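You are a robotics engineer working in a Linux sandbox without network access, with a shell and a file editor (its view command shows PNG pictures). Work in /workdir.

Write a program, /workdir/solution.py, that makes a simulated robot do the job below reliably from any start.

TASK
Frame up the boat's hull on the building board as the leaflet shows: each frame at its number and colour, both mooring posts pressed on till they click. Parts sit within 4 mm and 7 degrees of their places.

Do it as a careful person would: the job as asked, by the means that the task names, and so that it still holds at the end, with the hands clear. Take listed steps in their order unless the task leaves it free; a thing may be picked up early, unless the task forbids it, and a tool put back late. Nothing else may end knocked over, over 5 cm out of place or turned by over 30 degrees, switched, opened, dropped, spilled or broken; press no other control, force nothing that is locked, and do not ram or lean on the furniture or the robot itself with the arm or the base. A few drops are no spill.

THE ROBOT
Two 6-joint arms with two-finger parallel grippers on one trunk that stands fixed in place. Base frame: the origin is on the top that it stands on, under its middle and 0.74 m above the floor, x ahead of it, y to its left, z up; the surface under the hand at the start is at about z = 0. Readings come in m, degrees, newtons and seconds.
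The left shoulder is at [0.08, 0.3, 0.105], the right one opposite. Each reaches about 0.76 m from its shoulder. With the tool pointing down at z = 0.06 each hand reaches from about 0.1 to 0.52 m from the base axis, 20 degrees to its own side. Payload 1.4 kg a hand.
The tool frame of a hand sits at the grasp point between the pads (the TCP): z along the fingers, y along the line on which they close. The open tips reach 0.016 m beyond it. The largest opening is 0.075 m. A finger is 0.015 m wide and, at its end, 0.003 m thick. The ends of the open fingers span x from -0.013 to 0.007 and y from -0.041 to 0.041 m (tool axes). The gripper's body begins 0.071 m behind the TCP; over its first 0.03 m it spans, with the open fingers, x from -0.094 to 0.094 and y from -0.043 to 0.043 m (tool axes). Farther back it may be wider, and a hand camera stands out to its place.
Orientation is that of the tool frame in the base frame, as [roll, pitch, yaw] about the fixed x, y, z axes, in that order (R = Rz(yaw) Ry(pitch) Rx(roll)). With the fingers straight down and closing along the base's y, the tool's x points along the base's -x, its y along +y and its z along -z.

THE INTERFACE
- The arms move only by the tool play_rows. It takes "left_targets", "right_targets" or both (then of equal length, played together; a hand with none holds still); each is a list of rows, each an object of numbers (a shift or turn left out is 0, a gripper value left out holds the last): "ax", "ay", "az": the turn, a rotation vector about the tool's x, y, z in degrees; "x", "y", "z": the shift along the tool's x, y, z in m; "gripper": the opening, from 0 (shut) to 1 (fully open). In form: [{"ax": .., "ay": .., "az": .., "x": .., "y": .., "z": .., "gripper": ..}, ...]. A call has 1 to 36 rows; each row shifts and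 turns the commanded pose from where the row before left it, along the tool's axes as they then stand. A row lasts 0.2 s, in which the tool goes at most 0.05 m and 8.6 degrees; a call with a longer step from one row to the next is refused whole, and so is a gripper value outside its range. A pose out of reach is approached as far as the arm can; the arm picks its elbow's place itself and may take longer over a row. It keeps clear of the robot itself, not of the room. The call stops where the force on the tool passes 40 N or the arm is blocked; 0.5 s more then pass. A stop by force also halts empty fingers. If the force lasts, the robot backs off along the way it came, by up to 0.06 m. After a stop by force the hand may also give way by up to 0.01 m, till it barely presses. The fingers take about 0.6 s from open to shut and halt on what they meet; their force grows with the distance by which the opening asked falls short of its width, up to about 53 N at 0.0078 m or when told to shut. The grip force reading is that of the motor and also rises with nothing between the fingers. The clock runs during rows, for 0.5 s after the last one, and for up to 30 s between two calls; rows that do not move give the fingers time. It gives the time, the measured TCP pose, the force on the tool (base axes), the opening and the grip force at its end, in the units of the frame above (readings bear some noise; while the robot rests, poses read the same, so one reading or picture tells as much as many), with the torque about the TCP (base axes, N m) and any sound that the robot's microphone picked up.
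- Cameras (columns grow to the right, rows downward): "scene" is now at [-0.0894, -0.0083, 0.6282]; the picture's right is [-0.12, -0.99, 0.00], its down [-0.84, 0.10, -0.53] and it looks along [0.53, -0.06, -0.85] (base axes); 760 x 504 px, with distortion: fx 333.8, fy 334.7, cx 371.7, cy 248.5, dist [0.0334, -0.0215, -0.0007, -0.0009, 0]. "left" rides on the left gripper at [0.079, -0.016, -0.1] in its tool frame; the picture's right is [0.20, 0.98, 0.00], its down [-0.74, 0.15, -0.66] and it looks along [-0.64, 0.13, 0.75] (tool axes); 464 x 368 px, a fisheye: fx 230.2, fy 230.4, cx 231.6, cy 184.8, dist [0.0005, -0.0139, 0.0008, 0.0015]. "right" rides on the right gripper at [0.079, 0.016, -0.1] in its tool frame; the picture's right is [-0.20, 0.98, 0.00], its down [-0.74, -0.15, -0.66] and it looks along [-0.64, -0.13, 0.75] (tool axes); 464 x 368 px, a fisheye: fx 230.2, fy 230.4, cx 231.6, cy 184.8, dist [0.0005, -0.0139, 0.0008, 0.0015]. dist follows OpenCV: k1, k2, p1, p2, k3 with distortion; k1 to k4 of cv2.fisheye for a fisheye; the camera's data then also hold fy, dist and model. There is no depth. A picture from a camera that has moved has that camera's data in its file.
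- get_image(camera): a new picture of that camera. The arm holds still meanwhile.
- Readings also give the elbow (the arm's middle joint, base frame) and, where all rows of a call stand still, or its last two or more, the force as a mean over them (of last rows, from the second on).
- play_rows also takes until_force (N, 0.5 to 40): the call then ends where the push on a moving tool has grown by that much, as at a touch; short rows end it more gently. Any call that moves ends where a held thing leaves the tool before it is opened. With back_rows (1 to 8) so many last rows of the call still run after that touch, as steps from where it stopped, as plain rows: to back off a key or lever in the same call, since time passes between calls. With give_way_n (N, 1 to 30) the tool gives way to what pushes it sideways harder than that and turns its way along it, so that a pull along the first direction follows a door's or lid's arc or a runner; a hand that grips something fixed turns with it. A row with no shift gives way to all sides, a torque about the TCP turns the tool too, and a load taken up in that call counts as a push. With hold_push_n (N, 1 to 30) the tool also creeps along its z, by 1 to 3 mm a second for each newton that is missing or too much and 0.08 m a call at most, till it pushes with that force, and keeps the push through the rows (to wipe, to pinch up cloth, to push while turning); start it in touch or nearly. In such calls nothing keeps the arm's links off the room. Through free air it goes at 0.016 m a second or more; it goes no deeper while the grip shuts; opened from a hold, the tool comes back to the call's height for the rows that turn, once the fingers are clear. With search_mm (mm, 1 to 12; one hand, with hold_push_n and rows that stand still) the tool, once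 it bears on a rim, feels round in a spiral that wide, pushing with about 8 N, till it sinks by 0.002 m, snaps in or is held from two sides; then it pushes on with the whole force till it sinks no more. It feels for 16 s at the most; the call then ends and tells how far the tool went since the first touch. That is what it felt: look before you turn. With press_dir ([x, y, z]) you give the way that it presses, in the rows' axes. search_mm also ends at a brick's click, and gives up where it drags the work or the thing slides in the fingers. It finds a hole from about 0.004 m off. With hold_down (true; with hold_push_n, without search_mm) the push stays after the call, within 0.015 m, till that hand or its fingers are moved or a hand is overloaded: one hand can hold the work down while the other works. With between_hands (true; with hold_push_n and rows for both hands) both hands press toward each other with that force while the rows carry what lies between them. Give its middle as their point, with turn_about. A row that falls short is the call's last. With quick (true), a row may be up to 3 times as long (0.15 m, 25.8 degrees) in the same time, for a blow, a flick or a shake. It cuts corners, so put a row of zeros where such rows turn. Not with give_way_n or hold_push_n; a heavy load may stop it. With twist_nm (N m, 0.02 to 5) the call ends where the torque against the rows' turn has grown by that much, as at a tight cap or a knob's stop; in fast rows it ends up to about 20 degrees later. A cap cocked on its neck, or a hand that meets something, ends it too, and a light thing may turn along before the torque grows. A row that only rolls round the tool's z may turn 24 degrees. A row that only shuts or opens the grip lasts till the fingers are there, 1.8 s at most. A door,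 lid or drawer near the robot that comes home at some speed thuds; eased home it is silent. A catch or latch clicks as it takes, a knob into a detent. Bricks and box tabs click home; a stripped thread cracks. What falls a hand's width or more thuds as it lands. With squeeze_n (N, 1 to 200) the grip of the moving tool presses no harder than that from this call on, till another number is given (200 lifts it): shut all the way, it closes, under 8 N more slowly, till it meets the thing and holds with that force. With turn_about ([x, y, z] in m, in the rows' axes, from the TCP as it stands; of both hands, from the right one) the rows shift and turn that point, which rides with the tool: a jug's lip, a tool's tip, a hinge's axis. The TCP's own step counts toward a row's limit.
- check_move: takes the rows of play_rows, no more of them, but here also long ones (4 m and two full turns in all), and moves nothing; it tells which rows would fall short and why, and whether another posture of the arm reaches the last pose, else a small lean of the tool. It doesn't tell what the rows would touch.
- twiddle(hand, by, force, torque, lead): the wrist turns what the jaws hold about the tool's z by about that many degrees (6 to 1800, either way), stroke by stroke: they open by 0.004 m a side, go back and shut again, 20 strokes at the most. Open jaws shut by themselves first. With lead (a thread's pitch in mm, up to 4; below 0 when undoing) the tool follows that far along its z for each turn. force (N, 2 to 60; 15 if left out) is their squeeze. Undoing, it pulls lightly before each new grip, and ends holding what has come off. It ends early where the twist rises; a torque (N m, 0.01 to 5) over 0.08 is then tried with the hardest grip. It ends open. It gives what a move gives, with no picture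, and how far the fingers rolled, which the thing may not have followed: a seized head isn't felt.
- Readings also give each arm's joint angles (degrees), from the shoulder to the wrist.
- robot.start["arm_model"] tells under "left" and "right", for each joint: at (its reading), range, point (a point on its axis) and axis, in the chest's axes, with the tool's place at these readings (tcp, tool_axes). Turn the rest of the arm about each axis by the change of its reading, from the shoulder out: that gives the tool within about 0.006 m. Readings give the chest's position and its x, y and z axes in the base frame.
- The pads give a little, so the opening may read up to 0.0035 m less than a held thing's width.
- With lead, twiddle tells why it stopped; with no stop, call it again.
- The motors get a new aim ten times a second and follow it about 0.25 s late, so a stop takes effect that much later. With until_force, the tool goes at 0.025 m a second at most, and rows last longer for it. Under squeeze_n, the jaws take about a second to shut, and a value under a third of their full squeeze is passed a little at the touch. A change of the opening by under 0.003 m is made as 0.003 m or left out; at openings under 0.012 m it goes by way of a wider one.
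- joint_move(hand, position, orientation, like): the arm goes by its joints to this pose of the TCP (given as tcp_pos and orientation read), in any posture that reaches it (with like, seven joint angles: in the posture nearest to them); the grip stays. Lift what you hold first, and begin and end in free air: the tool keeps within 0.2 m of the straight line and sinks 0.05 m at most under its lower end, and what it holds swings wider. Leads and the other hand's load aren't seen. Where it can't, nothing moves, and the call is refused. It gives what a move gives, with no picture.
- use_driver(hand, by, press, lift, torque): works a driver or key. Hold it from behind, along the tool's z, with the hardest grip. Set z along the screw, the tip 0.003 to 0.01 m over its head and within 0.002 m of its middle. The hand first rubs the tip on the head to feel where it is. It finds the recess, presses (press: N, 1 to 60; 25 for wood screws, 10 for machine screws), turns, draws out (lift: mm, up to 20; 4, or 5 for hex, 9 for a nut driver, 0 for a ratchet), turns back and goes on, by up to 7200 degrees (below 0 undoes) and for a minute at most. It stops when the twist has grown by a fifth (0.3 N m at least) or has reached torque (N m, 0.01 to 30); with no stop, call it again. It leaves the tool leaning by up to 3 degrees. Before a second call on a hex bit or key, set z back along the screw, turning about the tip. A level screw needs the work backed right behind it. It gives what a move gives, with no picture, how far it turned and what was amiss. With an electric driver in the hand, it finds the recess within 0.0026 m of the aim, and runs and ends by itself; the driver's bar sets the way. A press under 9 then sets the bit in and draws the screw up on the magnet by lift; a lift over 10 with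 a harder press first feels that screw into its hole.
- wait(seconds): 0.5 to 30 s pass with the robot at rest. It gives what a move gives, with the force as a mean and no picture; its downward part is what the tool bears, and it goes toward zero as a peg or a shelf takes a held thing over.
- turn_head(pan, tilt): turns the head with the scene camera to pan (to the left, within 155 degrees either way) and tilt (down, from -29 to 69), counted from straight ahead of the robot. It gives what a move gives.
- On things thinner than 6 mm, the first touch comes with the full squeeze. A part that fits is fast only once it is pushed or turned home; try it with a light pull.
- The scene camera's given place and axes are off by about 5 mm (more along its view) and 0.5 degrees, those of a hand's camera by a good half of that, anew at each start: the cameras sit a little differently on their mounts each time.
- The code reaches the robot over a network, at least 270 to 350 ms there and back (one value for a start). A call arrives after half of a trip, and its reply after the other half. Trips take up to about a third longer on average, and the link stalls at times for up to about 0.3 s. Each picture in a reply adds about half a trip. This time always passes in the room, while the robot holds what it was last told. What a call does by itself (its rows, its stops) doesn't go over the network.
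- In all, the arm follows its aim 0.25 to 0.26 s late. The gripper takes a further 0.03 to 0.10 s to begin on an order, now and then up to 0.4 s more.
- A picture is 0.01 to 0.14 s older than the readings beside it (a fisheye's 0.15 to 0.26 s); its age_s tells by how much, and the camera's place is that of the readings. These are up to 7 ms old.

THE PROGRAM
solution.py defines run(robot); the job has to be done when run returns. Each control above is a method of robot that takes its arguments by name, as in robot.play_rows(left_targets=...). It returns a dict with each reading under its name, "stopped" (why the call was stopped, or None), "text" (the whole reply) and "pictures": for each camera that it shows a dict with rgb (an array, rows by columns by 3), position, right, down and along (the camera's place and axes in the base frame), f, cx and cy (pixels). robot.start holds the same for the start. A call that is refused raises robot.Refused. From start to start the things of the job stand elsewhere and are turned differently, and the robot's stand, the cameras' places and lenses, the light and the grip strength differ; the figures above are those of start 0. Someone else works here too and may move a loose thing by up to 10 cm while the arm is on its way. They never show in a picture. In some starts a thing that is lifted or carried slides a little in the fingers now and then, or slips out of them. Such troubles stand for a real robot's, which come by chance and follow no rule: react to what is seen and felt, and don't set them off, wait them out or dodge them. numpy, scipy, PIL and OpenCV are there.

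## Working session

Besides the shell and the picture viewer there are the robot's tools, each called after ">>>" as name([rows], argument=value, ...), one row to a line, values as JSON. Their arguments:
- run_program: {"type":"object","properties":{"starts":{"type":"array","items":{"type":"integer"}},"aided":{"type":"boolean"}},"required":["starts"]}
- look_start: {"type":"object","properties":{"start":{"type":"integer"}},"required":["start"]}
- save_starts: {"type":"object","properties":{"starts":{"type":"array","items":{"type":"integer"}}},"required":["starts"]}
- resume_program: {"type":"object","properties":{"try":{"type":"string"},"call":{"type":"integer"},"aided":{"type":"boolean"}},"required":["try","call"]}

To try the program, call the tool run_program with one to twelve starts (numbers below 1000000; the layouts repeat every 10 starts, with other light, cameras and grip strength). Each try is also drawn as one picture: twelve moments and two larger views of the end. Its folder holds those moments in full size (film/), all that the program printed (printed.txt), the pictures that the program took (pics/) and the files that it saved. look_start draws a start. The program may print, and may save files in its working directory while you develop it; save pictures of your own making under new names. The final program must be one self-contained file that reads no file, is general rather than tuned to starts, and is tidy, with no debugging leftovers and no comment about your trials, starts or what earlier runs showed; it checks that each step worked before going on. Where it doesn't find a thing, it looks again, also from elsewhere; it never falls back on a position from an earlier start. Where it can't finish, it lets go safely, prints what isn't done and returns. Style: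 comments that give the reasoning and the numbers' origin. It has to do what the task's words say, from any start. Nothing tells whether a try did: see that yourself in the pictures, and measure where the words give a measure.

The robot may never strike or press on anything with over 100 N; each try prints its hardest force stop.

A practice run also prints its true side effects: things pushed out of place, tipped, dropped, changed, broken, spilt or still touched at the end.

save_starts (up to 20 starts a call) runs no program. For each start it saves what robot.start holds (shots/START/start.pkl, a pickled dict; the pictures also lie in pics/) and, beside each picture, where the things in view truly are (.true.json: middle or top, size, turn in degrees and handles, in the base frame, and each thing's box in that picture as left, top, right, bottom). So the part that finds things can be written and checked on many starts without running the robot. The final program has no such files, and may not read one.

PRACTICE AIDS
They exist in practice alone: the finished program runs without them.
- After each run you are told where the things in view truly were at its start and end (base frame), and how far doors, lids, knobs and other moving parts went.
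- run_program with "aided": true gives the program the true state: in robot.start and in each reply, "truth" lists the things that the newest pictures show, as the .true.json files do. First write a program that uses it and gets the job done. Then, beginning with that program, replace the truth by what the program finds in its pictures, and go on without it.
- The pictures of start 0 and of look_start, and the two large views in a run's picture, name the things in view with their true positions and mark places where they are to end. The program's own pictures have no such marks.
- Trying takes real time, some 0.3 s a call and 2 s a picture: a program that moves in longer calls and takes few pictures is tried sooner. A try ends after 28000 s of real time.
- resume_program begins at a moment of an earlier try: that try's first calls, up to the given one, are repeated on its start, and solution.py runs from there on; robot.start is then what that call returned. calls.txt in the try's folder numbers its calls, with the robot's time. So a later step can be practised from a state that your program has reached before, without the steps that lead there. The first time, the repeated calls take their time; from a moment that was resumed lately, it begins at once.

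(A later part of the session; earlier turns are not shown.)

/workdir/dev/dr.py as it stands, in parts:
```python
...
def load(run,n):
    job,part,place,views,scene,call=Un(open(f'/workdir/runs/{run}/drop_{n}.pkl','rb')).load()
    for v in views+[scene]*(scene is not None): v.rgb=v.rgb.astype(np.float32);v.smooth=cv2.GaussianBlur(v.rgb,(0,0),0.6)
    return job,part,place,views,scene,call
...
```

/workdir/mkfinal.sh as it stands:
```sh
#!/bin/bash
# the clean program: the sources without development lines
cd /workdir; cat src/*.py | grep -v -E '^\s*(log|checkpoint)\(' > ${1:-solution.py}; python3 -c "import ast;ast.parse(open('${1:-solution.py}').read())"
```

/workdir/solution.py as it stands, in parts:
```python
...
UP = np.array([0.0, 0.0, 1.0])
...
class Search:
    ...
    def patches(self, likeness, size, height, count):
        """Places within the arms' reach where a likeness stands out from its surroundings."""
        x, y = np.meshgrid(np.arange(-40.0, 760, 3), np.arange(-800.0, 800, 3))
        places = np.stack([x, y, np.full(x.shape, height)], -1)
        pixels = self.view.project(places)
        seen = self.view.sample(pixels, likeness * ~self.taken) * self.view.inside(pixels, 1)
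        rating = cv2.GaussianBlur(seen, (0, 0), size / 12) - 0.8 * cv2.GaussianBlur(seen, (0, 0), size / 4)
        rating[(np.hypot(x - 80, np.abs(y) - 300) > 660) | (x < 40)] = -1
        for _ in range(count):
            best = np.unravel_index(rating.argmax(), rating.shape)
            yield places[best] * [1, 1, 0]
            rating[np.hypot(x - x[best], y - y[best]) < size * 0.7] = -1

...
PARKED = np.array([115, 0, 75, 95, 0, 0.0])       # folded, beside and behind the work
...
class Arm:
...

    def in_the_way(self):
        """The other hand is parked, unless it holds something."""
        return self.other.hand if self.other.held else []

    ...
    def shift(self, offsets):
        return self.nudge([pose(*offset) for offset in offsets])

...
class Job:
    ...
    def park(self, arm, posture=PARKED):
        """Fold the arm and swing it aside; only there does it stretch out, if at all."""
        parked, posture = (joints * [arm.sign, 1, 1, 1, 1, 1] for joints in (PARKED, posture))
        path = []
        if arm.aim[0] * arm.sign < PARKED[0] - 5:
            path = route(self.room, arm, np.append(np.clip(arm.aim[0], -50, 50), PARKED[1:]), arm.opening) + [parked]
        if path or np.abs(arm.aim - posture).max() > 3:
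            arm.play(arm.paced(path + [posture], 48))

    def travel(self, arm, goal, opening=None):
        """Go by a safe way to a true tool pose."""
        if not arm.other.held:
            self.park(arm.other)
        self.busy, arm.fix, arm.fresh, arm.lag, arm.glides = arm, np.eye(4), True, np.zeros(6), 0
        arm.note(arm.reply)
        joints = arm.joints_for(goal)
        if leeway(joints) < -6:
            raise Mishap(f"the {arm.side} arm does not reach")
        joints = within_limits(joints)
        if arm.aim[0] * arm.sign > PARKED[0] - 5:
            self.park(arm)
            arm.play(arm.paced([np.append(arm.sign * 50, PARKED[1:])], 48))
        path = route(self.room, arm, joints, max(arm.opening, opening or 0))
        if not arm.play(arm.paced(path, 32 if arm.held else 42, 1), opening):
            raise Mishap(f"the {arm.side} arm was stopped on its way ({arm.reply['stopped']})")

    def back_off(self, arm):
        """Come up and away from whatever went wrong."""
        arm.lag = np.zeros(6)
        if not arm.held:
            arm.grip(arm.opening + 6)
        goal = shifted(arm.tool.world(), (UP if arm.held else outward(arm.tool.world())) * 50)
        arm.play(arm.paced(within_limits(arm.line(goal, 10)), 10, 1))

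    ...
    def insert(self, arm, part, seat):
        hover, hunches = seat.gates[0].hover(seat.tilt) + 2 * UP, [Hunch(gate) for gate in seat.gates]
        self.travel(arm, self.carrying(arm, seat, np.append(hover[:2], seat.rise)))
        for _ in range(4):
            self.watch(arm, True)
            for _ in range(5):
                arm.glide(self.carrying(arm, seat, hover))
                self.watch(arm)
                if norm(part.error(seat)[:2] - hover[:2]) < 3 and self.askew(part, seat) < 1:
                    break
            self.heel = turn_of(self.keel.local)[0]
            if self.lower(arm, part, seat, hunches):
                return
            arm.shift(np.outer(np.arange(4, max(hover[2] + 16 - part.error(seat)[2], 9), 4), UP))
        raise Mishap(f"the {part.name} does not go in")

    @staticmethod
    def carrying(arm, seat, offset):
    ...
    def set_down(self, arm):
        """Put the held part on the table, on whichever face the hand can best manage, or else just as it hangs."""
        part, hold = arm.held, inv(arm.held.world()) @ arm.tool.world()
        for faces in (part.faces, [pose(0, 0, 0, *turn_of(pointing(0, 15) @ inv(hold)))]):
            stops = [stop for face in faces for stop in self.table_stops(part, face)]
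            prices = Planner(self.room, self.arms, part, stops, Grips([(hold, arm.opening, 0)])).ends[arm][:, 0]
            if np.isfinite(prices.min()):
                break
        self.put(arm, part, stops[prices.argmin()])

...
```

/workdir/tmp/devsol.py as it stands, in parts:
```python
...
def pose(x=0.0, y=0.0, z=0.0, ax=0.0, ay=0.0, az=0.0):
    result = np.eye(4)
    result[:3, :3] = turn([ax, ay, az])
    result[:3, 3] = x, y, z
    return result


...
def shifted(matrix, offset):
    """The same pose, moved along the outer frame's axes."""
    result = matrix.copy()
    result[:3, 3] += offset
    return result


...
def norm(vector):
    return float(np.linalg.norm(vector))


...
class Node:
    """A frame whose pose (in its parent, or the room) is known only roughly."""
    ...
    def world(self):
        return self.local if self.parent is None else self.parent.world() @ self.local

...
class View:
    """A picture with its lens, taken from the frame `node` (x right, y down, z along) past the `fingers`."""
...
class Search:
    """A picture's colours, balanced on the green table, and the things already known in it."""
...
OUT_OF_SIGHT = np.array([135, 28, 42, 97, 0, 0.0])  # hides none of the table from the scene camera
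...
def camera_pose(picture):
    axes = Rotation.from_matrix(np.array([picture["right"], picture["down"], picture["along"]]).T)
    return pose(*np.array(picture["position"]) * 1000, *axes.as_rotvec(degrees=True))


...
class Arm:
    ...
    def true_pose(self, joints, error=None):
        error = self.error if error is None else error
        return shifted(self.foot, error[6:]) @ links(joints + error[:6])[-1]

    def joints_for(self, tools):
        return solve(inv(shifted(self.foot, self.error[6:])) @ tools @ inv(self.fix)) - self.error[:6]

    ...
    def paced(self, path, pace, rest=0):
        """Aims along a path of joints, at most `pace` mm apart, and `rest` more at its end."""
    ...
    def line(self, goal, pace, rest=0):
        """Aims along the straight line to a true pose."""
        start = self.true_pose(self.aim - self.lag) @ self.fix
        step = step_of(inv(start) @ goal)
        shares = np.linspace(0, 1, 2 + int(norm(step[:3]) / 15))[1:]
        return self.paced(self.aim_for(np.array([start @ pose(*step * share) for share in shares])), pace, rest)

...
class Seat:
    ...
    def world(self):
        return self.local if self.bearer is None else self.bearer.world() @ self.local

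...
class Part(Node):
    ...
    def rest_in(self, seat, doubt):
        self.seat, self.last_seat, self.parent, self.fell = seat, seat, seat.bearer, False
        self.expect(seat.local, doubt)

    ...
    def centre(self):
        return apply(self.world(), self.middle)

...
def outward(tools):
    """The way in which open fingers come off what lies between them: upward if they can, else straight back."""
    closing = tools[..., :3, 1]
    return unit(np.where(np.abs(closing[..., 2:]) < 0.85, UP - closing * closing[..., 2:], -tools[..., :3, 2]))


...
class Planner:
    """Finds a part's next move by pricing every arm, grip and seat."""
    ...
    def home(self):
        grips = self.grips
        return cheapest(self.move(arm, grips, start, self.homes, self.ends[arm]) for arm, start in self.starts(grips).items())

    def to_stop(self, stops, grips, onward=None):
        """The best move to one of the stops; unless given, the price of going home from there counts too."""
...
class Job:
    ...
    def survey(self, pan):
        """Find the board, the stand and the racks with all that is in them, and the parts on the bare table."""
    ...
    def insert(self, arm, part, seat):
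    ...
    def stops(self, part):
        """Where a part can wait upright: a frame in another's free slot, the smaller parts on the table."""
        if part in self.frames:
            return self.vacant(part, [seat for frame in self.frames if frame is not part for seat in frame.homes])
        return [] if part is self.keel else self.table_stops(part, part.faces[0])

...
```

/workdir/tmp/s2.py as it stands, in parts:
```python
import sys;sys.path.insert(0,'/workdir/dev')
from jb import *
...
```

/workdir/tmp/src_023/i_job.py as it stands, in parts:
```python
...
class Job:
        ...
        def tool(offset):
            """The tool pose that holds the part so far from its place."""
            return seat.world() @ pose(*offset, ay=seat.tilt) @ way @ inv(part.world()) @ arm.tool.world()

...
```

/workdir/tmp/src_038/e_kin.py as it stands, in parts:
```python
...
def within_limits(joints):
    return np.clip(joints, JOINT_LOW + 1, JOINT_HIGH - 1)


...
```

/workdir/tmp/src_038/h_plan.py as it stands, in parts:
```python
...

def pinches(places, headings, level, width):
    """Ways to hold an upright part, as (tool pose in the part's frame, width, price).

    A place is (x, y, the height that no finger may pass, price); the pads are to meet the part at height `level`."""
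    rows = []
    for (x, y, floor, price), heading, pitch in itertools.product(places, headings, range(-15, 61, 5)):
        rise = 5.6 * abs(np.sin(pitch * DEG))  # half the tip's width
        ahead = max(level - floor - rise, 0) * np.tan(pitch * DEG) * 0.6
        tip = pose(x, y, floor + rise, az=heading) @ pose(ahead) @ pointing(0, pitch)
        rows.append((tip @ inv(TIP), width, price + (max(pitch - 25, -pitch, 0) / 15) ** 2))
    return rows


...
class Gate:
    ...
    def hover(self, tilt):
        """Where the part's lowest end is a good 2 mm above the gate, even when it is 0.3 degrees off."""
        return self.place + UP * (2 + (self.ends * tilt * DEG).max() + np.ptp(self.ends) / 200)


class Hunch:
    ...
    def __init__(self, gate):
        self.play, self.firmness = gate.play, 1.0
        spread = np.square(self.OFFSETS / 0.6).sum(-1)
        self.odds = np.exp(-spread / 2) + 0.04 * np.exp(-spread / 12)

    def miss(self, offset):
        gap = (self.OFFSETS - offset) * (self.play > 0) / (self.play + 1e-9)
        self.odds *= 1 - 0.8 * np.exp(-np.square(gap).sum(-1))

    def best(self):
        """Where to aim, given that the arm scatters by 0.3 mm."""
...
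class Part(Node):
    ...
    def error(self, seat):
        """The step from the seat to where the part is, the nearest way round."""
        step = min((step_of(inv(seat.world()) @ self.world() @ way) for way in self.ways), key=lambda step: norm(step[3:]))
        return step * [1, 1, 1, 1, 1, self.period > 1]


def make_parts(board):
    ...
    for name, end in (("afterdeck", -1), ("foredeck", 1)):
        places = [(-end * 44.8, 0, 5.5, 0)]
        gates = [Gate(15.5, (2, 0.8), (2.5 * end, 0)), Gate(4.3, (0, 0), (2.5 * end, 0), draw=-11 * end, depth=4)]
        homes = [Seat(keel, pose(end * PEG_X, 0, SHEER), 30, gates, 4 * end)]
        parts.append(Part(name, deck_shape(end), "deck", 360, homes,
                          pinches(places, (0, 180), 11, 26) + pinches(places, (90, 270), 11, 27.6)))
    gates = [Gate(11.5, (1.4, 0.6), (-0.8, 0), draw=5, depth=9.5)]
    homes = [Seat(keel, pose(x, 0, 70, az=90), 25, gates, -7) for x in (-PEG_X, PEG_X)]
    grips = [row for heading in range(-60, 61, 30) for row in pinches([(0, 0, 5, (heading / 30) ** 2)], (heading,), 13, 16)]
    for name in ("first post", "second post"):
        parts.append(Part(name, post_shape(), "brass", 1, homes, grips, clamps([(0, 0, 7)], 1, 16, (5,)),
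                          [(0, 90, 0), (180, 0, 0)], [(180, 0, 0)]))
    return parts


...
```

```bash
cd /workdir && cat src/e_kin.py; python3 - <<'E'
import sys,pickle,numpy as np
sys.path.insert(0,'/workdir');import solution as S
np.set_printoptions(precision=1,suppress=True,linewidth=160)
class R:
    start=pickle.load(open('/workdir/shots/3159/start.pkl','rb'))
j=S.Job(R)
a=j.arms[0]
a.aim=a.joints=S.OUT_OF_SIGHT.copy();a.tool.local=a.true_pose(a.aim)
print(a.tool.local)
goal=S.shifted(a.tool.world(),S.outward(a.tool.world())*50)
p=a.paced(S.within_limits(a.line(goal,10)),10,1)
print(np.array(p))
print({k:R.start['arm_model']['left'][k] for k in R.start['arm_model']['left']} if isinstance(R.start['arm_model']['left'],dict) else R.start['arm_model']['left'])
E
python3 - <<'E'
import re
for s in (113,3159):
    L=[l.split() for l in open(f'/workdir/runs/040_start{s}/calls.txt') if re.match(r'\d+ ',l)]
    print(s,len(L))
E
head -5 runs/040_start113/calls.txt; sed -n '575,625p' runs/040_start113/calls.txt | tr '\n' ';'; tail -40 runs/040_start113/calls.txt | tr '\n' ';'; echo;  tail -60 runs/040_start3159/calls.txt | tr '\n' ';'
```

```text
# ---------------------------------------------------------------- the arms' geometry
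# Link sizes are from robot.start["arm_model"].  The joints are pan, shoulder, elbow
# (0 when straight), wrist pitch, wrist side and roll.  All of this works on stacks of poses.

UPPER_ARM, FOREARM, WRIST = 264.0, 252.24, 74.0
SHOULDER, GRASP_POINT = np.array([20.0, 0.0, 105.0]), np.array([44.0, 0.0, 166.3])
JOINT_LOW = np.array([-148, -88, 10, -74, -88, -118.0])
JOINT_HIGH = np.array([148, 118, 161, 101.7, 88, 118.0])
DOWN = pose(ay=180)


def spin(axis, angles):
    angles = np.asarray(angles, float) * DEG
    i, j = (axis + 1) % 3, (axis + 2) % 3
    result = np.tile(np.eye(4), angles.shape + (1, 1))
    result[..., i, i] = result[..., j, j] = np.cos(angles)
    result[..., j, i], result[..., i, j] = np.sin(angles), -np.sin(angles)
    return result


def pointing(heading, pitch):
    """The tool's turn with the camera opposite `heading`, and the fingers `pitch` ahead of down."""
    return spin(2, heading) @ spin(1, -np.asarray(pitch, float)) @ DOWN


def links(joints):
    """Frames of the shoulder, elbow, wrist, wrist's side joint and tool, seen from the arm's foot."""
    q = np.moveaxis(np.asarray(joints, float), -1, 0)
    shoulder = spin(2, q[0]) @ pose(*SHOULDER) @ spin(1, q[1])
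    elbow = shoulder @ pose(z=UPPER_ARM) @ spin(1, q[2])
    wrist = elbow @ pose(z=FOREARM) @ spin(1, q[3])
    side = wrist @ pose(z=WRIST) @ DOWN @ spin(0, q[4])
    return shoulder, elbow, wrist, side, side @ spin(2, q[5]) @ DOWN @ pose(*GRASP_POINT)


def solve(tools):
    """Joints for tool poses seen from the arm's foot; the elbow is straight where they are too far."""
    centre = tools[..., :3, 3] - tools[..., :3, :3] @ GRASP_POINT
    pan = np.arctan2(centre[..., 1], centre[..., 0]) / DEG
    rest = spin(2, -pan) @ tools @ DOWN
    lean = np.arctan2(rest[..., 0, 2], rest[..., 2, 2]) + np.pi
    out = np.hypot(centre[..., 0], centre[..., 1]) - SHOULDER[0] - WRIST * np.sin(lean)
    up = centre[..., 2] - SHOULDER[2] - WRIST * np.cos(lean)
    elbow = np.arccos(np.clip((out ** 2 + up ** 2 - UPPER_ARM ** 2 - FOREARM ** 2) / (2 * UPPER_ARM * FOREARM), -1, 1))
    shoulder = np.arctan2(out, up) - np.arctan2(FOREARM * np.sin(elbow), UPPER_ARM + FOREARM * np.cos(elbow))
    return np.stack([pan * DEG, shoulder, elbow, lean - shoulder - elbow, np.arcsin(np.clip(-rest[..., 1, 2], -1, 1)),
                     np.arctan2(rest[..., 1, 0], rest[..., 1, 1])], -1) / DEG


def within_limits(joints):
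    return np.clip(joints, JOINT_LOW + 1, JOINT_HIGH - 1)


def leeway(joints):
    """Degrees to the nearest joint limit."""
    return np.minimum(joints - JOINT_LOW, JOINT_HIGH - joints).min(-1)


[[   0.7   -0.7   -0.2 -217.3]
 [  -0.7   -0.7    0.2  577.3]
 [  -0.2    0.    -1.   180.3]
 [   0.     0.     0.     1. ]]
[[135.   29.2  37.8  99.7   0.    0. ]
 [135.   30.3  34.4 100.7   0.    0. ]
 [135.   31.2  31.6 100.7   0.    0. ]
 [135.   32.2  28.8 100.7   0.    0. ]
 [135.   33.3  25.8 100.7   0.    0. ]
 [135.   34.5  22.7 100.7   0.    0. ]
 [135.   35.8  19.5 100.7   0.    0. ]
 [135.   37.2  16.1 100.7   0.    0. ]
 [135.   39.   14.5 100.7   0.    0. ]
 [135.   40.8  13.4 100.7   0.    0. ]
 [135.   42.6  12.2 100.7   0.    0. ]
 [135.   44.3  11.  100.7   0.    0. ]
 [135.   44.3  11.  100.7   0.    0. ]]
{'at': [0.21, 24.83, 0.0, 72.87, 82.48, 89.44, 0.64], 'range': [[-148.0, 173.0], [-88.0, 118.0], [0.0, 0.0], [2.0, 175.0], [-88.0, 88.0], [2.0, 178.0], [-118.0, 118.0]], 'point': [[0.06, 0.3, -0.0409], [0.08, 0.2999, 0.0], [0.08, 0.2999, 0.0], [0.1909, 0.2995, 0.2396], [0.4417, 0.2986, 0.2662], [0.481, 0.2985, 0.1921], [0.4414, 0.2983, 0.1569]], 'axis': [[0.0, 0.0, -1.0], [0.0036, 1.0, 0.0], [0.0, 0.0, 0.0], [0.0036, 1.0, 0.0], [0.0036, 1.0, 0.0], [1.0, -0.0036, -0.0032], [0.0033, 0.0098, 0.9999]], 'slides': [False, False, False, False, False, False, False], 'tcp': [0.3969, 0.2967, 0.0261], 'tool_axes': [[-1.0, -0.0075, 0.0033], [-0.0075, 0.9999, -0.0097], [-0.0033, -0.0098, -0.9999]]}
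113 838
3159 648
1 7.5 s play_rows
2 12.9 s play_rows
3 14.5 s turn_head
4 14.8 s get_image
5 25.0 s play_rows
575 1122.4 s get_image;576 1125.4 s play_rows;577 1125.8 s get_image;578 1128.9 s play_rows;579 1129.3 s get_image;580 1132.3 s play_rows;581 1132.6 s get_image;582 1135.7 s play_rows;583 1136.1 s get_image;584 1139.2 s play_rows;585 1139.6 s get_image;586 1147.2 s play_rows;587 1147.5 s get_image;588 1149.2 s play_rows;589 1150.4 s play_rows;590 1151.6 s play_rows;591 1153.1 s play_rows;592 1154.3 s play_rows;593 1155.8 s play_rows;594 1157.6 s play_rows;595 1157.9 s get_image;596 1164.5 s play_rows;597 1166.3 s play_rows;598 1167.6 s turn_head;599 1168.0 s get_image;600 1171.2 s play_rows;601 1172.9 s play_rows;602 1175.6 s play_rows;603 1179.0 s play_rows;604 1179.3 s get_image;605 1182.4 s play_rows;606 1182.8 s get_image;607 1185.6 s play_rows;608 1185.9 s get_image;609 1187.8 s play_rows;610 1189.3 s play_rows;611 1190.5 s play_rows;612 1197.2 s play_rows;613 1197.5 s get_image;614 1200.8 s play_rows;615 1201.2 s get_image;616 1204.3 s play_rows;617 1204.6 s get_image;618 1207.7 s play_rows;619 1208.1 s get_image;620 1211.2 s play_rows;621 1211.5 s get_image;622 1214.5 s play_rows;623 1214.9 s get_image;624 1218.1 s play_rows;625 1218.5 s get_image;799 1606.9 s get_image;800 1611.2 s play_rows;801 1611.6 s get_image;802 1614.6 s play_rows;803 1615.0 s get_image;804 1618.1 s play_rows;805 1618.4 s get_image;806 1621.4 s play_rows;807 1621.7 s get_image;808 1624.8 s play_rows;809 1625.1 s get_image;810 1632.5 s play_rows;811 1632.8 s get_image;812 1637.0 s play_rows;813 1637.3 s get_image;814 1639.6 s play_rows;815 1639.9 s get_image;816 1643.1 s play_rows;817 1643.4 s get_image;818 1646.4 s play_rows;819 1646.7 s get_image;820 1649.8 s play_rows;821 1650.1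 s get_image;822 1653.2 s play_rows;823 1653.5 s get_image;824 1656.5 s play_rows;825 1656.8 s get_image;826 1659.8 s play_rows;827 1660.2 s get_image;828 1663.3 s play_rows;829 1663.6 s get_image;830 1671.1 s play_rows;831 1671.5 s get_image;832 1673.5 s play_rows;833 1674.7 s play_rows;834 1675.9 s play_rows;835 1677.4 s play_rows;836 1679.2 s play_rows;837 1679.6 s get_image;838 1687.0 s play_rows;
589 1182.0 s play_rows;590 1182.4 s get_image;591 1185.5 s play_rows;592 1185.9 s get_image;593 1189.1 s play_rows;594 1189.5 s get_image;595 1197.0 s play_rows;596 1197.5 s get_image;597 1199.1 s play_rows;598 1200.5 s play_rows;599 1202.0 s play_rows;600 1203.3 s play_rows;601 1204.8 s play_rows;602 1206.5 s play_rows;603 1206.9 s get_image;604 1215.5 s play_rows;605 1215.9 s get_image;606 1218.8 s play_rows;607 1219.2 s get_image;608 1222.3 s play_rows;609 1222.7 s get_image;610 1224.7 s play_rows;611 1226.1 s play_rows;612 1227.7 s play_rows;613 1233.6 s play_rows;614 1235.9 s play_rows;615 1237.2 s play_rows;616 1238.8 s play_rows;617 1240.6 s play_rows;618 1241.1 s get_image;619 1248.4 s play_rows;620 1251.1 s play_rows;621 1255.4 s play_rows;622 1255.8 s get_image;623 1259.0 s play_rows;624 1259.4 s get_image;625 1262.5 s play_rows;626 1263.0 s get_image;627 1265.0 s play_rows;628 1266.7 s play_rows;629 1268.0 s play_rows;630 1271.9 s play_rows;631 1272.3 s get_image;632 1275.4 s play_rows;633 1275.8 s get_image;634 1279.0 s play_rows;635 1279.3 s get_image;636 1282.4 s play_rows;637 1282.8 s get_image;638 1290.3 s play_rows;639 1290.8 s get_image;640 1292.5 s play_rows;641 1293.8 s play_rows;642 1295.0 s play_rows;643 1296.3 s play_rows;644 1297.6 s play_rows;645 1298.9 s play_rows;646 1300.8 s play_rows;647 1301.2 s get_image;648 1307.0 s play_rows;
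```

```bash
cd /workdir && python3 - <<'E'
import re,glob,json,numpy as np
for d in sorted(glob.glob('runs/03[479]_start*')+glob.glob('runs/040_start*')):
    L=[l.split() for l in open(d+'/calls.txt') if re.match(r'\d+ ',l)]
    t=np.array([float(l[1]) for l in L]);kind=[l[3] for l in L]
    pics=sorted([p for p in glob.glob(d+'/pics/*.json') if 'true' not in p],key=lambda p:int(p.split('/')[-1].split('_')[0]))
    pics=[p for p in pics if int(p.split('/')[-1].split('_')[0])>0]
    gi=[i for i,k in enumerate(kind) if k=='get_image']
    if len(gi)!=len(pics): print(d,'mismatch',len(gi),len(pics));continue
    out=[];prev=None
    for i,p in zip(gi,pics):
        c=json.load(open(p));pos=np.array(c['position'])
        dt=t[i-1]-t[i-2]
        if i>len(L)*0.6 and 6.9<dt<8.3 and prev is not None and np.linalg.norm(pos-prev)<0.06:
            key=(p.split('_')[-1][0],round(pos[1],2),round(np.degrees(np.arccos(-c['along'][2]))))
            if out and out[-1][0][0]==key[0] and abs(out[-1][0][1]-key[1])<0.04 and t[i]-out[-1][2]<50: out[-1][1]+=1;out[-1][2]=t[i]
            else: out.append([key,1,t[i]])
        prev=pos
    print(d[5:],int(t[-1]),[(k[0],float(k[1]),k[2],n) for k,n,_ in out])
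E
```

```text
034_start100 1081 [('r', -0.15, 63, 2), ('l', 0.16, 47, 1), ('l', 0.2, 75, 2), ('l', 0.1, 71, 1), ('l', -0.17, 89, 1)]
034_start102 1170 [('r', -0.1, 74, 1), ('l', 0.11, 65, 2), ('l', -0.11, 88, 1)]
034_start103 1309 [('r', -0.1, 67, 2), ('l', 0.11, 68, 2), ('l', 0.16, 67, 1), ('l', -0.12, 89, 5)]
034_start105 1144 [('r', -0.1, 69, 2), ('l', 0.11, 75, 1), ('l', 0.16, 65, 1), ('r', -0.15, 71, 1)]
037_start104 1752 []
037_start109 1370 [('r', -0.1, 68, 3), ('l', 0.12, 66, 4), ('l', 0.17, 67, 1), ('r', -0.15, 70, 1)]
039_start110 1125 [('l', 0.19, 69, 1), ('r', -0.15, 66, 1), ('l', 0.1, 69, 1), ('l', -0.17, 91, 1)]
039_start111 1179 [('l', 0.11, 72, 1), ('r', -0.11, 64, 2), ('l', 0.15, 62, 1), ('l', -0.11, 86, 1), ('r', -0.16, 69, 1)]
039_start112 1265 [('r', -0.1, 66, 3), ('l', 0.11, 65, 2), ('l', -0.11, 92, 1)]
039_start114 1225 [('r', -0.11, 73, 2), ('l', 0.11, 64, 2), ('l', 0.15, 69, 1), ('r', -0.16, 72, 1)]
039_start115 1287 [('r', -0.1, 69, 2), ('l', 0.11, 64, 1), ('l', 0.16, 64, 2), ('l', -0.11, 88, 1)]
039_start116 1063 [('l', 0.19, 73, 1), ('r', -0.16, 66, 1), ('l', 0.11, 65, 1), ('l', -0.17, 92, 2)]
039_start117 1095 [('r', -0.16, 70, 2), ('l', 0.07, 62, 1), ('l', 0.11, 64, 1), ('r', -0.2, 70, 1)]
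039_start118 1249 [('r', 0.05, 73, 3), ('l', 0.26, 68, 1), ('l', -0.04, 68, 1), ('l', 0.3, 69, 1)]
040_start113 1687 [('r', -0.25, 81, 1), ('l', 0.11, 63, 2), ('l', 0.16, 68, 1), ('l', -0.12, 88, 19)]
040_start119 1093 [('r', -0.1, 69, 2), ('l', 0.12, 61, 1), ('l', 0.17, 66, 1), ('r', -0.15, 71, 1)]
040_start2043 1365 [('r', -0.25, 81, 1), ('l', 0.11, 68, 3), ('l', 0.16, 68, 1), ('l', -0.13, 92, 4)]
040_start3159 1307 [('r', -0.1, 68, 3), ('r', -0.1, 68, 1), ('l', 0.12, 61, 1), ('l', 0.16, 65, 1), ('r', -0.15, 69, 1)]
040_start4271 1253 [('l', 0.11, 67, 1), ('r', -0.12, 64, 1), ('l', 0.15, 62, 1), ('r', -0.16, 70, 1)]
040_start5386 1144 [('l', 0.19, 71, 1), ('r', -0.16, 65, 1), ('l', 0.11, 71, 1), ('r', -0.21, 72, 1)]
040_start6497 1047 [('r', -0.16, 65, 1), ('l', 0.19, 69, 1), ('l', 0.11, 68, 1), ('l', -0.15, 88, 1)]
040_start7508 1170 [('r', 0.05, 73, 2), ('l', 0.26, 64, 1), ('l', 0.3, 68, 1), ('l', -0.04, 68, 1)]
```

```bash
cd /workdir && cat > dev/postprice.py <<'E'
import os;os.environ['OPENBLAS_NUM_THREADS']='1'
import sys,glob,json,pickle,cv2,numpy as np,importlib
sys.path.insert(0,'/workdir');sys.path.insert(0,'/workdir/tmp');S=importlib.import_module(sys.argv[1])
from multiprocessing import Pool
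np.set_printoptions(precision=0,suppress=True,linewidth=160)
start=pickle.load(open('/workdir/shots/113/start.pkl','rb'))
def one(d):
    cv2.setNumThreads(1)
    f=sorted(glob.glob(d+'/pics/*_scene.png'))[1]
    pic=dict(json.load(open(f[:-4]+'.json')),rgb=cv2.imread(f)[...,::-1])
    class R:pass
    R.start=start
    j=S.Job(R);j.overview=lambda pan:S.Search(S.View(pic,S.Node(S.camera_pose(pic))))
    sc={};old=j.find_on_table
    loc=S.Search.locate
    def locate(self,root,*a,**k):
        r=loc(self,root,*a,**k);sc[getattr(root,'name','')]=r;return r
    S.Search.locate=locate
    j.survey(0);S.Search.locate=loc
    out=d[5:]+' '+' '.join('%s %.2f %s'%(p.name[:4],sc[p.name],p.centre()[:2] if p.seat else None) for p in j.beds+j.posts)
    if len(sys.argv)>2:
        for p in j.parts[:16]:
            p.rest_in(p.homes[0] if p is not j.stringers[1] else p.homes[2],[1]*6);p.done=True
        for p in j.posts:
            if not p.seat: continue
            homes=p.homes
            p.homes=homes[1:]
            pl=S.Planner(j.room,j.arms,p,p.homes,p.grips);m=pl.home();st=pl.to_stop(j.stops(p),p.grips)
            if m:
                q=m.arm.joints_for(m.seat.world()@S.pose(ay=m.seat.tilt)@m.hold)
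                out+='\n     direct %.1f pitch %d elbow %d stop %.1f'%(m.price,round(np.degrees(np.arccos(-m.hold[2,2]))),q[2],st.price if st else -1)
            else: out+='\n     none; stop %.1f'%(st.price if st else -1)
            p.homes=homes
    return out
if __name__=='__main__':
    ds=sorted(glob.glob('runs/03[479]_start*')+glob.glob('runs/040_start*'),key=lambda d:d[-1])
    with Pool(8) as P:
        for r in P.map(one,ds):print(r)
E
nproc; time python3 dev/postprice.py solution 1
```

```text
2
034_start100 serv 0.69 [ 428. -491.] moto 0.80 [ 275. -543.] ball 0.82 [ 443. -561.] firs 0.75 [552. 383.] seco 0.63 [383. 396.]
     direct 13.3 pitch 50 elbow 37 stop 10.0
     direct 13.3 pitch 50 elbow 37 stop 10.0
039_start110 serv 0.70 [ 417. -472.] moto 0.79 [ 265. -525.] ball 0.87 [ 431. -543.] firs 0.74 [550. 401.] seco 0.71 [382. 415.]
     direct 9.4 pitch 50 elbow 40 stop 10.0
     direct 9.4 pitch 50 elbow 40 stop 10.0
039_start111 serv 0.80 [ 397. -485.] moto 0.80 [ 231. -480.] ball 0.87 [ 471. -463.] firs 0.73 [530. 434.] seco 0.59 [377. 455.]
     direct 8.5 pitch 45 elbow 33 stop 10.0
     direct 8.5 pitch 45 elbow 33 stop 10.0
040_start4271 serv 0.82 [ 407. -494.] moto 0.81 [ 239. -489.] ball 0.86 [ 480. -472.] firs 0.73 [530. 421.] seco 0.59 [378. 442.]
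     direct 9.4 pitch 50 elbow 41 stop 10.0
     direct 9.4 pitch 50 elbow 41 stop 10.0
039_start112 serv 0.73 [ 373. -434.] moto 0.77 [ 269. -448.] ball 0.84 [ 448. -493.] firs 0.68 [491. 461.] seco 0.60 [448. 471.]
     direct 6.0 pitch 45 elbow 37 stop 10.0
     direct 6.0 pitch 45 elbow 37 stop 10.0
034_start102 serv 0.71 [ 374. -440.] moto 0.78 [ 270. -454.] ball 0.86 [ 449. -500.] firs 0.67 [500. 452.] seco 0.61 [455. 461.]
     direct 9.4 pitch 50 elbow 46 stop 10.0
     direct 9.4 pitch 50 elbow 46 stop 10.0
034_start103 serv 0.74 [ 450. -422.] moto 0.77 [ 361. -501.] ball 0.78 [ 443. -485.] firs 0.70 [496. 442.] seco 0.52 None
     direct 9.4 pitch 50 elbow 41 stop 10.0
040_start2043 serv 0.72 [ 448. -412.] moto 0.76 [ 362. -492.] ball 0.86 [ 442. -474.] firs 0.70 [483. 439.] seco 0.53 None
     direct 9.4 pitch 50 elbow 44 stop 10.0
040_start113 serv 0.78 [ 432. -410.] moto 0.83 [ 347. -489.] ball 0.89 [ 426. -473.] firs 0.71 [480. 430.] seco 0.54 None
     direct 9.2 pitch 45 elbow 33 stop 10.0
037_start104 serv 0.79 [ 360. -453.] moto 0.80 [ 304. -510.] ball 0.86 [ 517. -455.] firs 0.71 [506. 432.] seco 0.70 [395. 406.]
     direct 9.4 pitch 50 elbow 43 stop 10.0
     direct 9.4 pitch 50 elbow 43 stop 10.0
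039_start114 serv 0.78 [ 352. -445.] moto 0.79 [ 296. -501.] ball 0.86 [ 507. -445.] firs 0.72 [386. 413.] seco 0.64 [498. 439.]
     direct 6.2 pitch 45 elbow 37 stop 10.0
     direct 6.2 pitch 45 elbow 37 stop 10.0
034_start105 serv 0.77 [ 430. -475.] moto 0.78 [ 306. -440.] ball 0.87 [ 532. -434.] firs 0.73 [391. 419.] seco 0.72 [373. 453.]
     direct 8.3 pitch 45 elbow 34 stop 10.0
     direct 8.3 pitch 45 elbow 34 stop 10.0
039_start115 serv 0.75 [ 427. -474.] moto 0.77 [ 302. -440.] ball 0.86 [ 529. -435.] firs 0.69 [389. 420.] seco 0.67 [370. 454.]
     direct 7.6 pitch 45 elbow 34 stop 10.0
     direct 7.6 pitch 45 elbow 34 stop 10.0
039_start116 serv 0.70 [ 312. -516.] moto 0.72 [ 290. -576.] ball 0.87 [ 441. -473.] firs 0.72 [478. 405.] seco 0.63 [395. 398.]
     direct 12.9 pitch 50 elbow 42 stop 10.0
     direct 12.9 pitch 50 elbow 42 stop 10.0
040_start5386 serv 0.73 [ 311. -508.] moto 0.78 [ 288. -567.] ball 0.88 [ 441. -468.] firs 0.75 [502. 416.] seco 0.66 [415. 410.]
     direct 11.2 pitch 50 elbow 35 stop 10.0
     direct 11.2 pitch 50 elbow 35 stop 10.0
039_start117 serv 0.71 [ 306. -507.] moto 0.78 [ 147. -486.] ball 0.82 [ 441. -461.] firs 0.77 [535. 395.] seco 0.70 [434. 404.]
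     direct 9.4 pitch 50 elbow 40 stop 10.0
     direct 9.4 pitch 50 elbow 40 stop 10.0
040_start6497 serv 0.74 [ 309. -519.] moto 0.73 [ 149. -496.] ball 0.83 [ 445. -472.] firs 0.68 [537. 383.] seco 0.66 [437. 393.]
     direct 11.5 pitch 50 elbow 34 stop 10.0
     direct 11.5 pitch 50 elbow 34 stop 10.0
039_start118 serv 0.79 [ 356. -294.] moto 0.78 [ 222. -301.] ball 0.92 [ 438. -311.] firs 0.72 [459. 565.] seco 0.63 [395. 607.]
     direct 2.1 pitch 25 elbow 45 stop 10.0
     direct 2.1 pitch 25 elbow 45 stop 10.0
040_start7508 serv 0.79 [ 352. -294.] moto 0.78 [ 217. -302.] ball 0.87 [ 435. -310.] firs 0.73 [452. 574.] seco 0.64 [388. 617.]
     direct 2.1 pitch 25 elbow 47 stop 10.0
     direct 2.1 pitch 25 elbow 47 stop 10.0
037_start109 serv 0.76 [ 415. -404.] moto 0.82 [ 340. -469.] ball 0.84 [ 455. -468.] firs 0.72 [545. 436.] seco 0.59 [406. 459.]
     direct 6.8 pitch 45 elbow 35 stop 10.0
     direct 6.8 pitch 45 elbow 35 stop 10.0
040_start119 serv 0.78 [ 427. -415.] moto 0.82 [ 348. -479.] ball 0.86 [ 467. -481.] firs 0.75 [563. 440.] seco 0.57 [421. 462.]
     direct 9.4 pitch 50 elbow 43 stop 10.0
     direct 9.4 pitch 50 elbow 43 stop 10.0
040_start3159 serv 0.78 [ 415. -421.] moto 0.79 [ 336. -486.] ball 0.60 [  67. -221.] firs 0.75 [564. 445.] seco 0.70 [421. 469.]
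     direct 9.4 pitch 50 elbow 45 stop 10.0
     direct 9.4 pitch 50 elbow 45 stop 10.0
real	3m56.034s
user	7m30.407s
sys	0m13.036s
```

```bash
cd /workdir && python3 - <<'E'
import sys;sys.path.insert(0,'/workdir/dev');from ed import *
sub(F,'''        rating[(np.hypot(x - 80, np.abs(y) - 300) > 660) | (x < 40)] = -1
''','''        reach = np.hypot(x - 70, np.abs(y) - 300)  # within 125 mm lie an arm's foot and its grey plate
        rating[(reach < 125) | (reach > 670) | (x < 40)] = -1
''')
sub(I,'''        """Come up and away from whatever went wrong."""
        arm.lag = np.zeros(6)
''','''        """Come up and away from whatever went wrong; a parked arm is clear already."""
        if arm.parked():
            return
        arm.lag = np.zeros(6)
''')
sub(I,"        if arm.aim[0] * arm.sign < PARKED[0] - 5:","        if not arm.parked():")
sub(I,"        if arm.aim[0] * arm.sign > PARKED[0] - 5:","        if arm.parked():")
sub(G,'''    def in_the_way(self):''','''    def parked(self):
        return self.aim[0] * self.sign > PARKED[0] - 5

    def in_the_way(self):''')
sub(H,'''def pinches(places, headings, level, width):
    """Ways to hold an upright part, as (tool pose in the part's frame, width, price).

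    A place is (x, y, the height that no finger may pass, price); the pads are to meet the part at height `level`."""''',
'''def pinches(places, headings, level, width, lean=15):
    """Ways to hold an upright part, as (tool pose in the part's frame, width, price).

    A place is (x, y, the height that no finger may pass, price); the pads are to meet the part at height `level`.
    A pitch of 0 to 25 degrees is free, and the price is 1 at `lean` degrees more."""''')
sub(H,"(max(pitch - 25, -pitch, 0) / 15) ** 2","(max(pitch - 25, -pitch, 0) / lean) ** 2")
sub(H,'''    grips = [row for heading in range(-60, 61, 30) for row in pinches([(0, 0, 5, (heading / 30) ** 2)], (heading,), 13, 16)]
''','''    # A hand that reaches far across, nearly level, feels the peg badly; it had better leave the post for the nearer hand.
    grips = [row for heading in range(-60, 61, 30) for row in pinches([(0, 0, 5, (heading / 30) ** 2)], (heading,), 13, 16, 8)]
''')
sub(H,"        self.play, self.firmness = gate.play, 1.0","        self.play, self.firmness, self.misses = gate.play, 1.0, 0")
sub(H,'''        self.odds *= 1 - 0.8 * np.exp(-np.square(gap).sum(-1))
''','''        self.odds *= 1 - 0.8 * np.exp(-np.square(gap).sum(-1))
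        self.misses += 1
''')
sub(I,'''            arm.shift(np.outer(np.arange(4, max(hover[2] + 16 - part.error(seat)[2], 9), 4), UP))
''','''            arm.shift(np.outer(np.arange(4, max(hover[2] + 16 - part.error(seat)[2], 9), 4), UP))
            if sum(hunch.misses for hunch in hunches) > 8:  # leave time for a fresh approach and a new grip
                break
''')
sub(I,'''        """Put the held part on the table, on whichever face the hand can best manage, or else just as it hangs."""''',
'''        """Put the held part on the table: upright, or on whichever face the hand can manage, or else just as it hangs."""''')
sub(I,"        for faces in (part.faces, [pose(","        for faces in (part.faces[:1], part.faces[1:], [pose(")
E
./mkfinal.sh tmp/cand.py && awk 'length>131' tmp/cand.py; diff solution.py tmp/cand.py; grep -n "faces" src/h_plan.py | head
cat > dev/pp2.py <<'E'
import sys,glob;sys.argv=['x','cand','1'];sys.path.insert(0,'/workdir/dev')
from postprice import *
if __name__=='__main__':
    with Pool(2) as P:
        for r in P.map(one,['runs/040_start3159','runs/040_start113','runs/039_start116','runs/039_start118']):print(r)
E
time python3 dev/pp2.py
```

```text
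703c703,704
<         rating[(np.hypot(x - 80, np.abs(y) - 300) > 660) | (x < 40)] = -1
---
>         reach = np.hypot(x - 70, np.abs(y) - 300)  # within 125 mm lie an arm's foot and its grey plate
>         rating[(reach < 125) | (reach > 670) | (x < 40)] = -1
1018a1020,1022
>     def parked(self):
>         return self.aim[0] * self.sign > PARKED[0] - 5
> 
1207c1211
< def pinches(places, headings, level, width):
---
> def pinches(places, headings, level, width, lean=15):
1210c1214,1215
<     A place is (x, y, the height that no finger may pass, price); the pads are to meet the part at height `level`."""
---
>     A place is (x, y, the height that no finger may pass, price); the pads are to meet the part at height `level`.
>     A pitch of 0 to 25 degrees is free, and the price is 1 at `lean` degrees more."""
1216c1221
<         rows.append((tip @ inv(TIP), width, price + (max(pitch - 25, -pitch, 0) / 15) ** 2))
---
>         rows.append((tip @ inv(TIP), width, price + (max(pitch - 25, -pitch, 0) / lean) ** 2))
1257c1262
<         self.play, self.firmness = gate.play, 1.0
---
>         self.play, self.firmness, self.misses = gate.play, 1.0, 0
1263a1269
>         self.misses += 1
1393c1399,1400
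<     grips = [row for heading in range(-60, 61, 30) for row in pinches([(0, 0, 5, (heading / 30) ** 2)], (heading,), 13, 16)]
---
>     # A hand that reaches far across, nearly level, feels the peg badly; it had better leave the post for the nearer hand.
>     grips = [row for heading in range(-60, 61, 30) for row in pinches([(0, 0, 5, (heading / 30) ** 2)], (heading,), 13, 16, 8)]
1574c1581
<         if arm.aim[0] * arm.sign < PARKED[0] - 5:
---
>         if not arm.parked():
1589c1596
<         if arm.aim[0] * arm.sign > PARKED[0] - 5:
---
>         if arm.parked():
1597c1604,1606
<         """Come up and away from whatever went wrong."""
---
>         """Come up and away from whatever went wrong; a parked arm is clear already."""
>         if arm.parked():
>             return
2042a2052,2053
>             if sum(hunch.misses for hunch in hunches) > 8:  # leave time for a fresh approach and a new grip
>                 break
2148c2159
<         """Put the held part on the table, on whichever face the hand can best manage, or else just as it hangs."""
---
>         """Put the held part on the table: upright, or on whichever face the hand can manage, or else just as it hangs."""
2150c2161
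<         for faces in (part.faces, [pose(0, 0, 0, *turn_of(pointing(0, 15) @ inv(hold)))]):
---
>         for faces in (part.faces[:1], part.faces[1:], [pose(0, 0, 0, *turn_of(pointing(0, 15) @ inv(hold)))]):
91:    can lie on one of its `faces`.  From afar it looks the same after its `lookalikes` too (both are turns)."""
93:    def __init__(self, name, shape, paint, period, homes, grips, rescues=(), faces=(), lookalikes=()):
96:        self.middle, self.faces = shape.corners.mean(0), [np.eye(4)] + [pose(0, 0, 0, *face) for face in faces]
040_start3159 serv 0.78 [ 415. -421.] moto 0.79 [ 336. -486.] ball 0.79 [ 455. -488.] firs 0.75 [564. 445.] seco 0.70 [421. 469.]
     direct 16.4 pitch 45 elbow 33 stop 10.0
     direct 16.4 pitch 45 elbow 33 stop 10.0
040_start113 serv 0.78 [ 432. -410.] moto 0.83 [ 347. -489.] ball 0.89 [ 426. -473.] firs 0.71 [480. 430.] seco 0.54 None
     direct 13.7 pitch 45 elbow 33 stop 10.0
039_start116 serv 0.70 [ 312. -516.] moto 0.72 [ 290. -576.] ball 0.87 [ 441. -473.] firs 0.72 [478. 405.] seco 0.63 [395. 398.]
     direct 19.9 pitch 50 elbow 42 stop 10.0
     direct 19.9 pitch 50 elbow 42 stop 10.0
039_start118 serv 0.79 [ 356. -294.] moto 0.78 [ 222. -301.] ball 0.92 [ 438. -311.] firs 0.72 [459. 565.] seco 0.63 [395. 607.]
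     direct 2.1 pitch 25 elbow 45 stop 10.0
     direct 2.1 pitch 25 elbow 45 stop 10.0
real	0m37.850s
user	1m11.605s
sys	0m1.455s
```

```bash
cd /workdir && python3 - <<'E'
import sys;sys.path.insert(0,'/workdir/dev');from ed import *
sub(I,"(part.faces[:1], part.faces[1:], [pose(","(part.faces[:1], part.faces, [pose(")
E
./mkfinal.sh && python3 -c "import solution" && awk 'length>131' solution.py; cp solution.py tmp/final_041.py; rm -rf tmp/src_041; cp -r src tmp/src_041; diff tmp/cand.py solution.py
```

```text
2161c2161
<         for faces in (part.faces[:1], part.faces[1:], [pose(0, 0, 0, *turn_of(pointing(0, 15) @ inv(hold)))]):
---
>         for faces in (part.faces[:1], part.faces, [pose(0, 0, 0, *turn_of(pointing(0, 15) @ inv(hold)))]):
```

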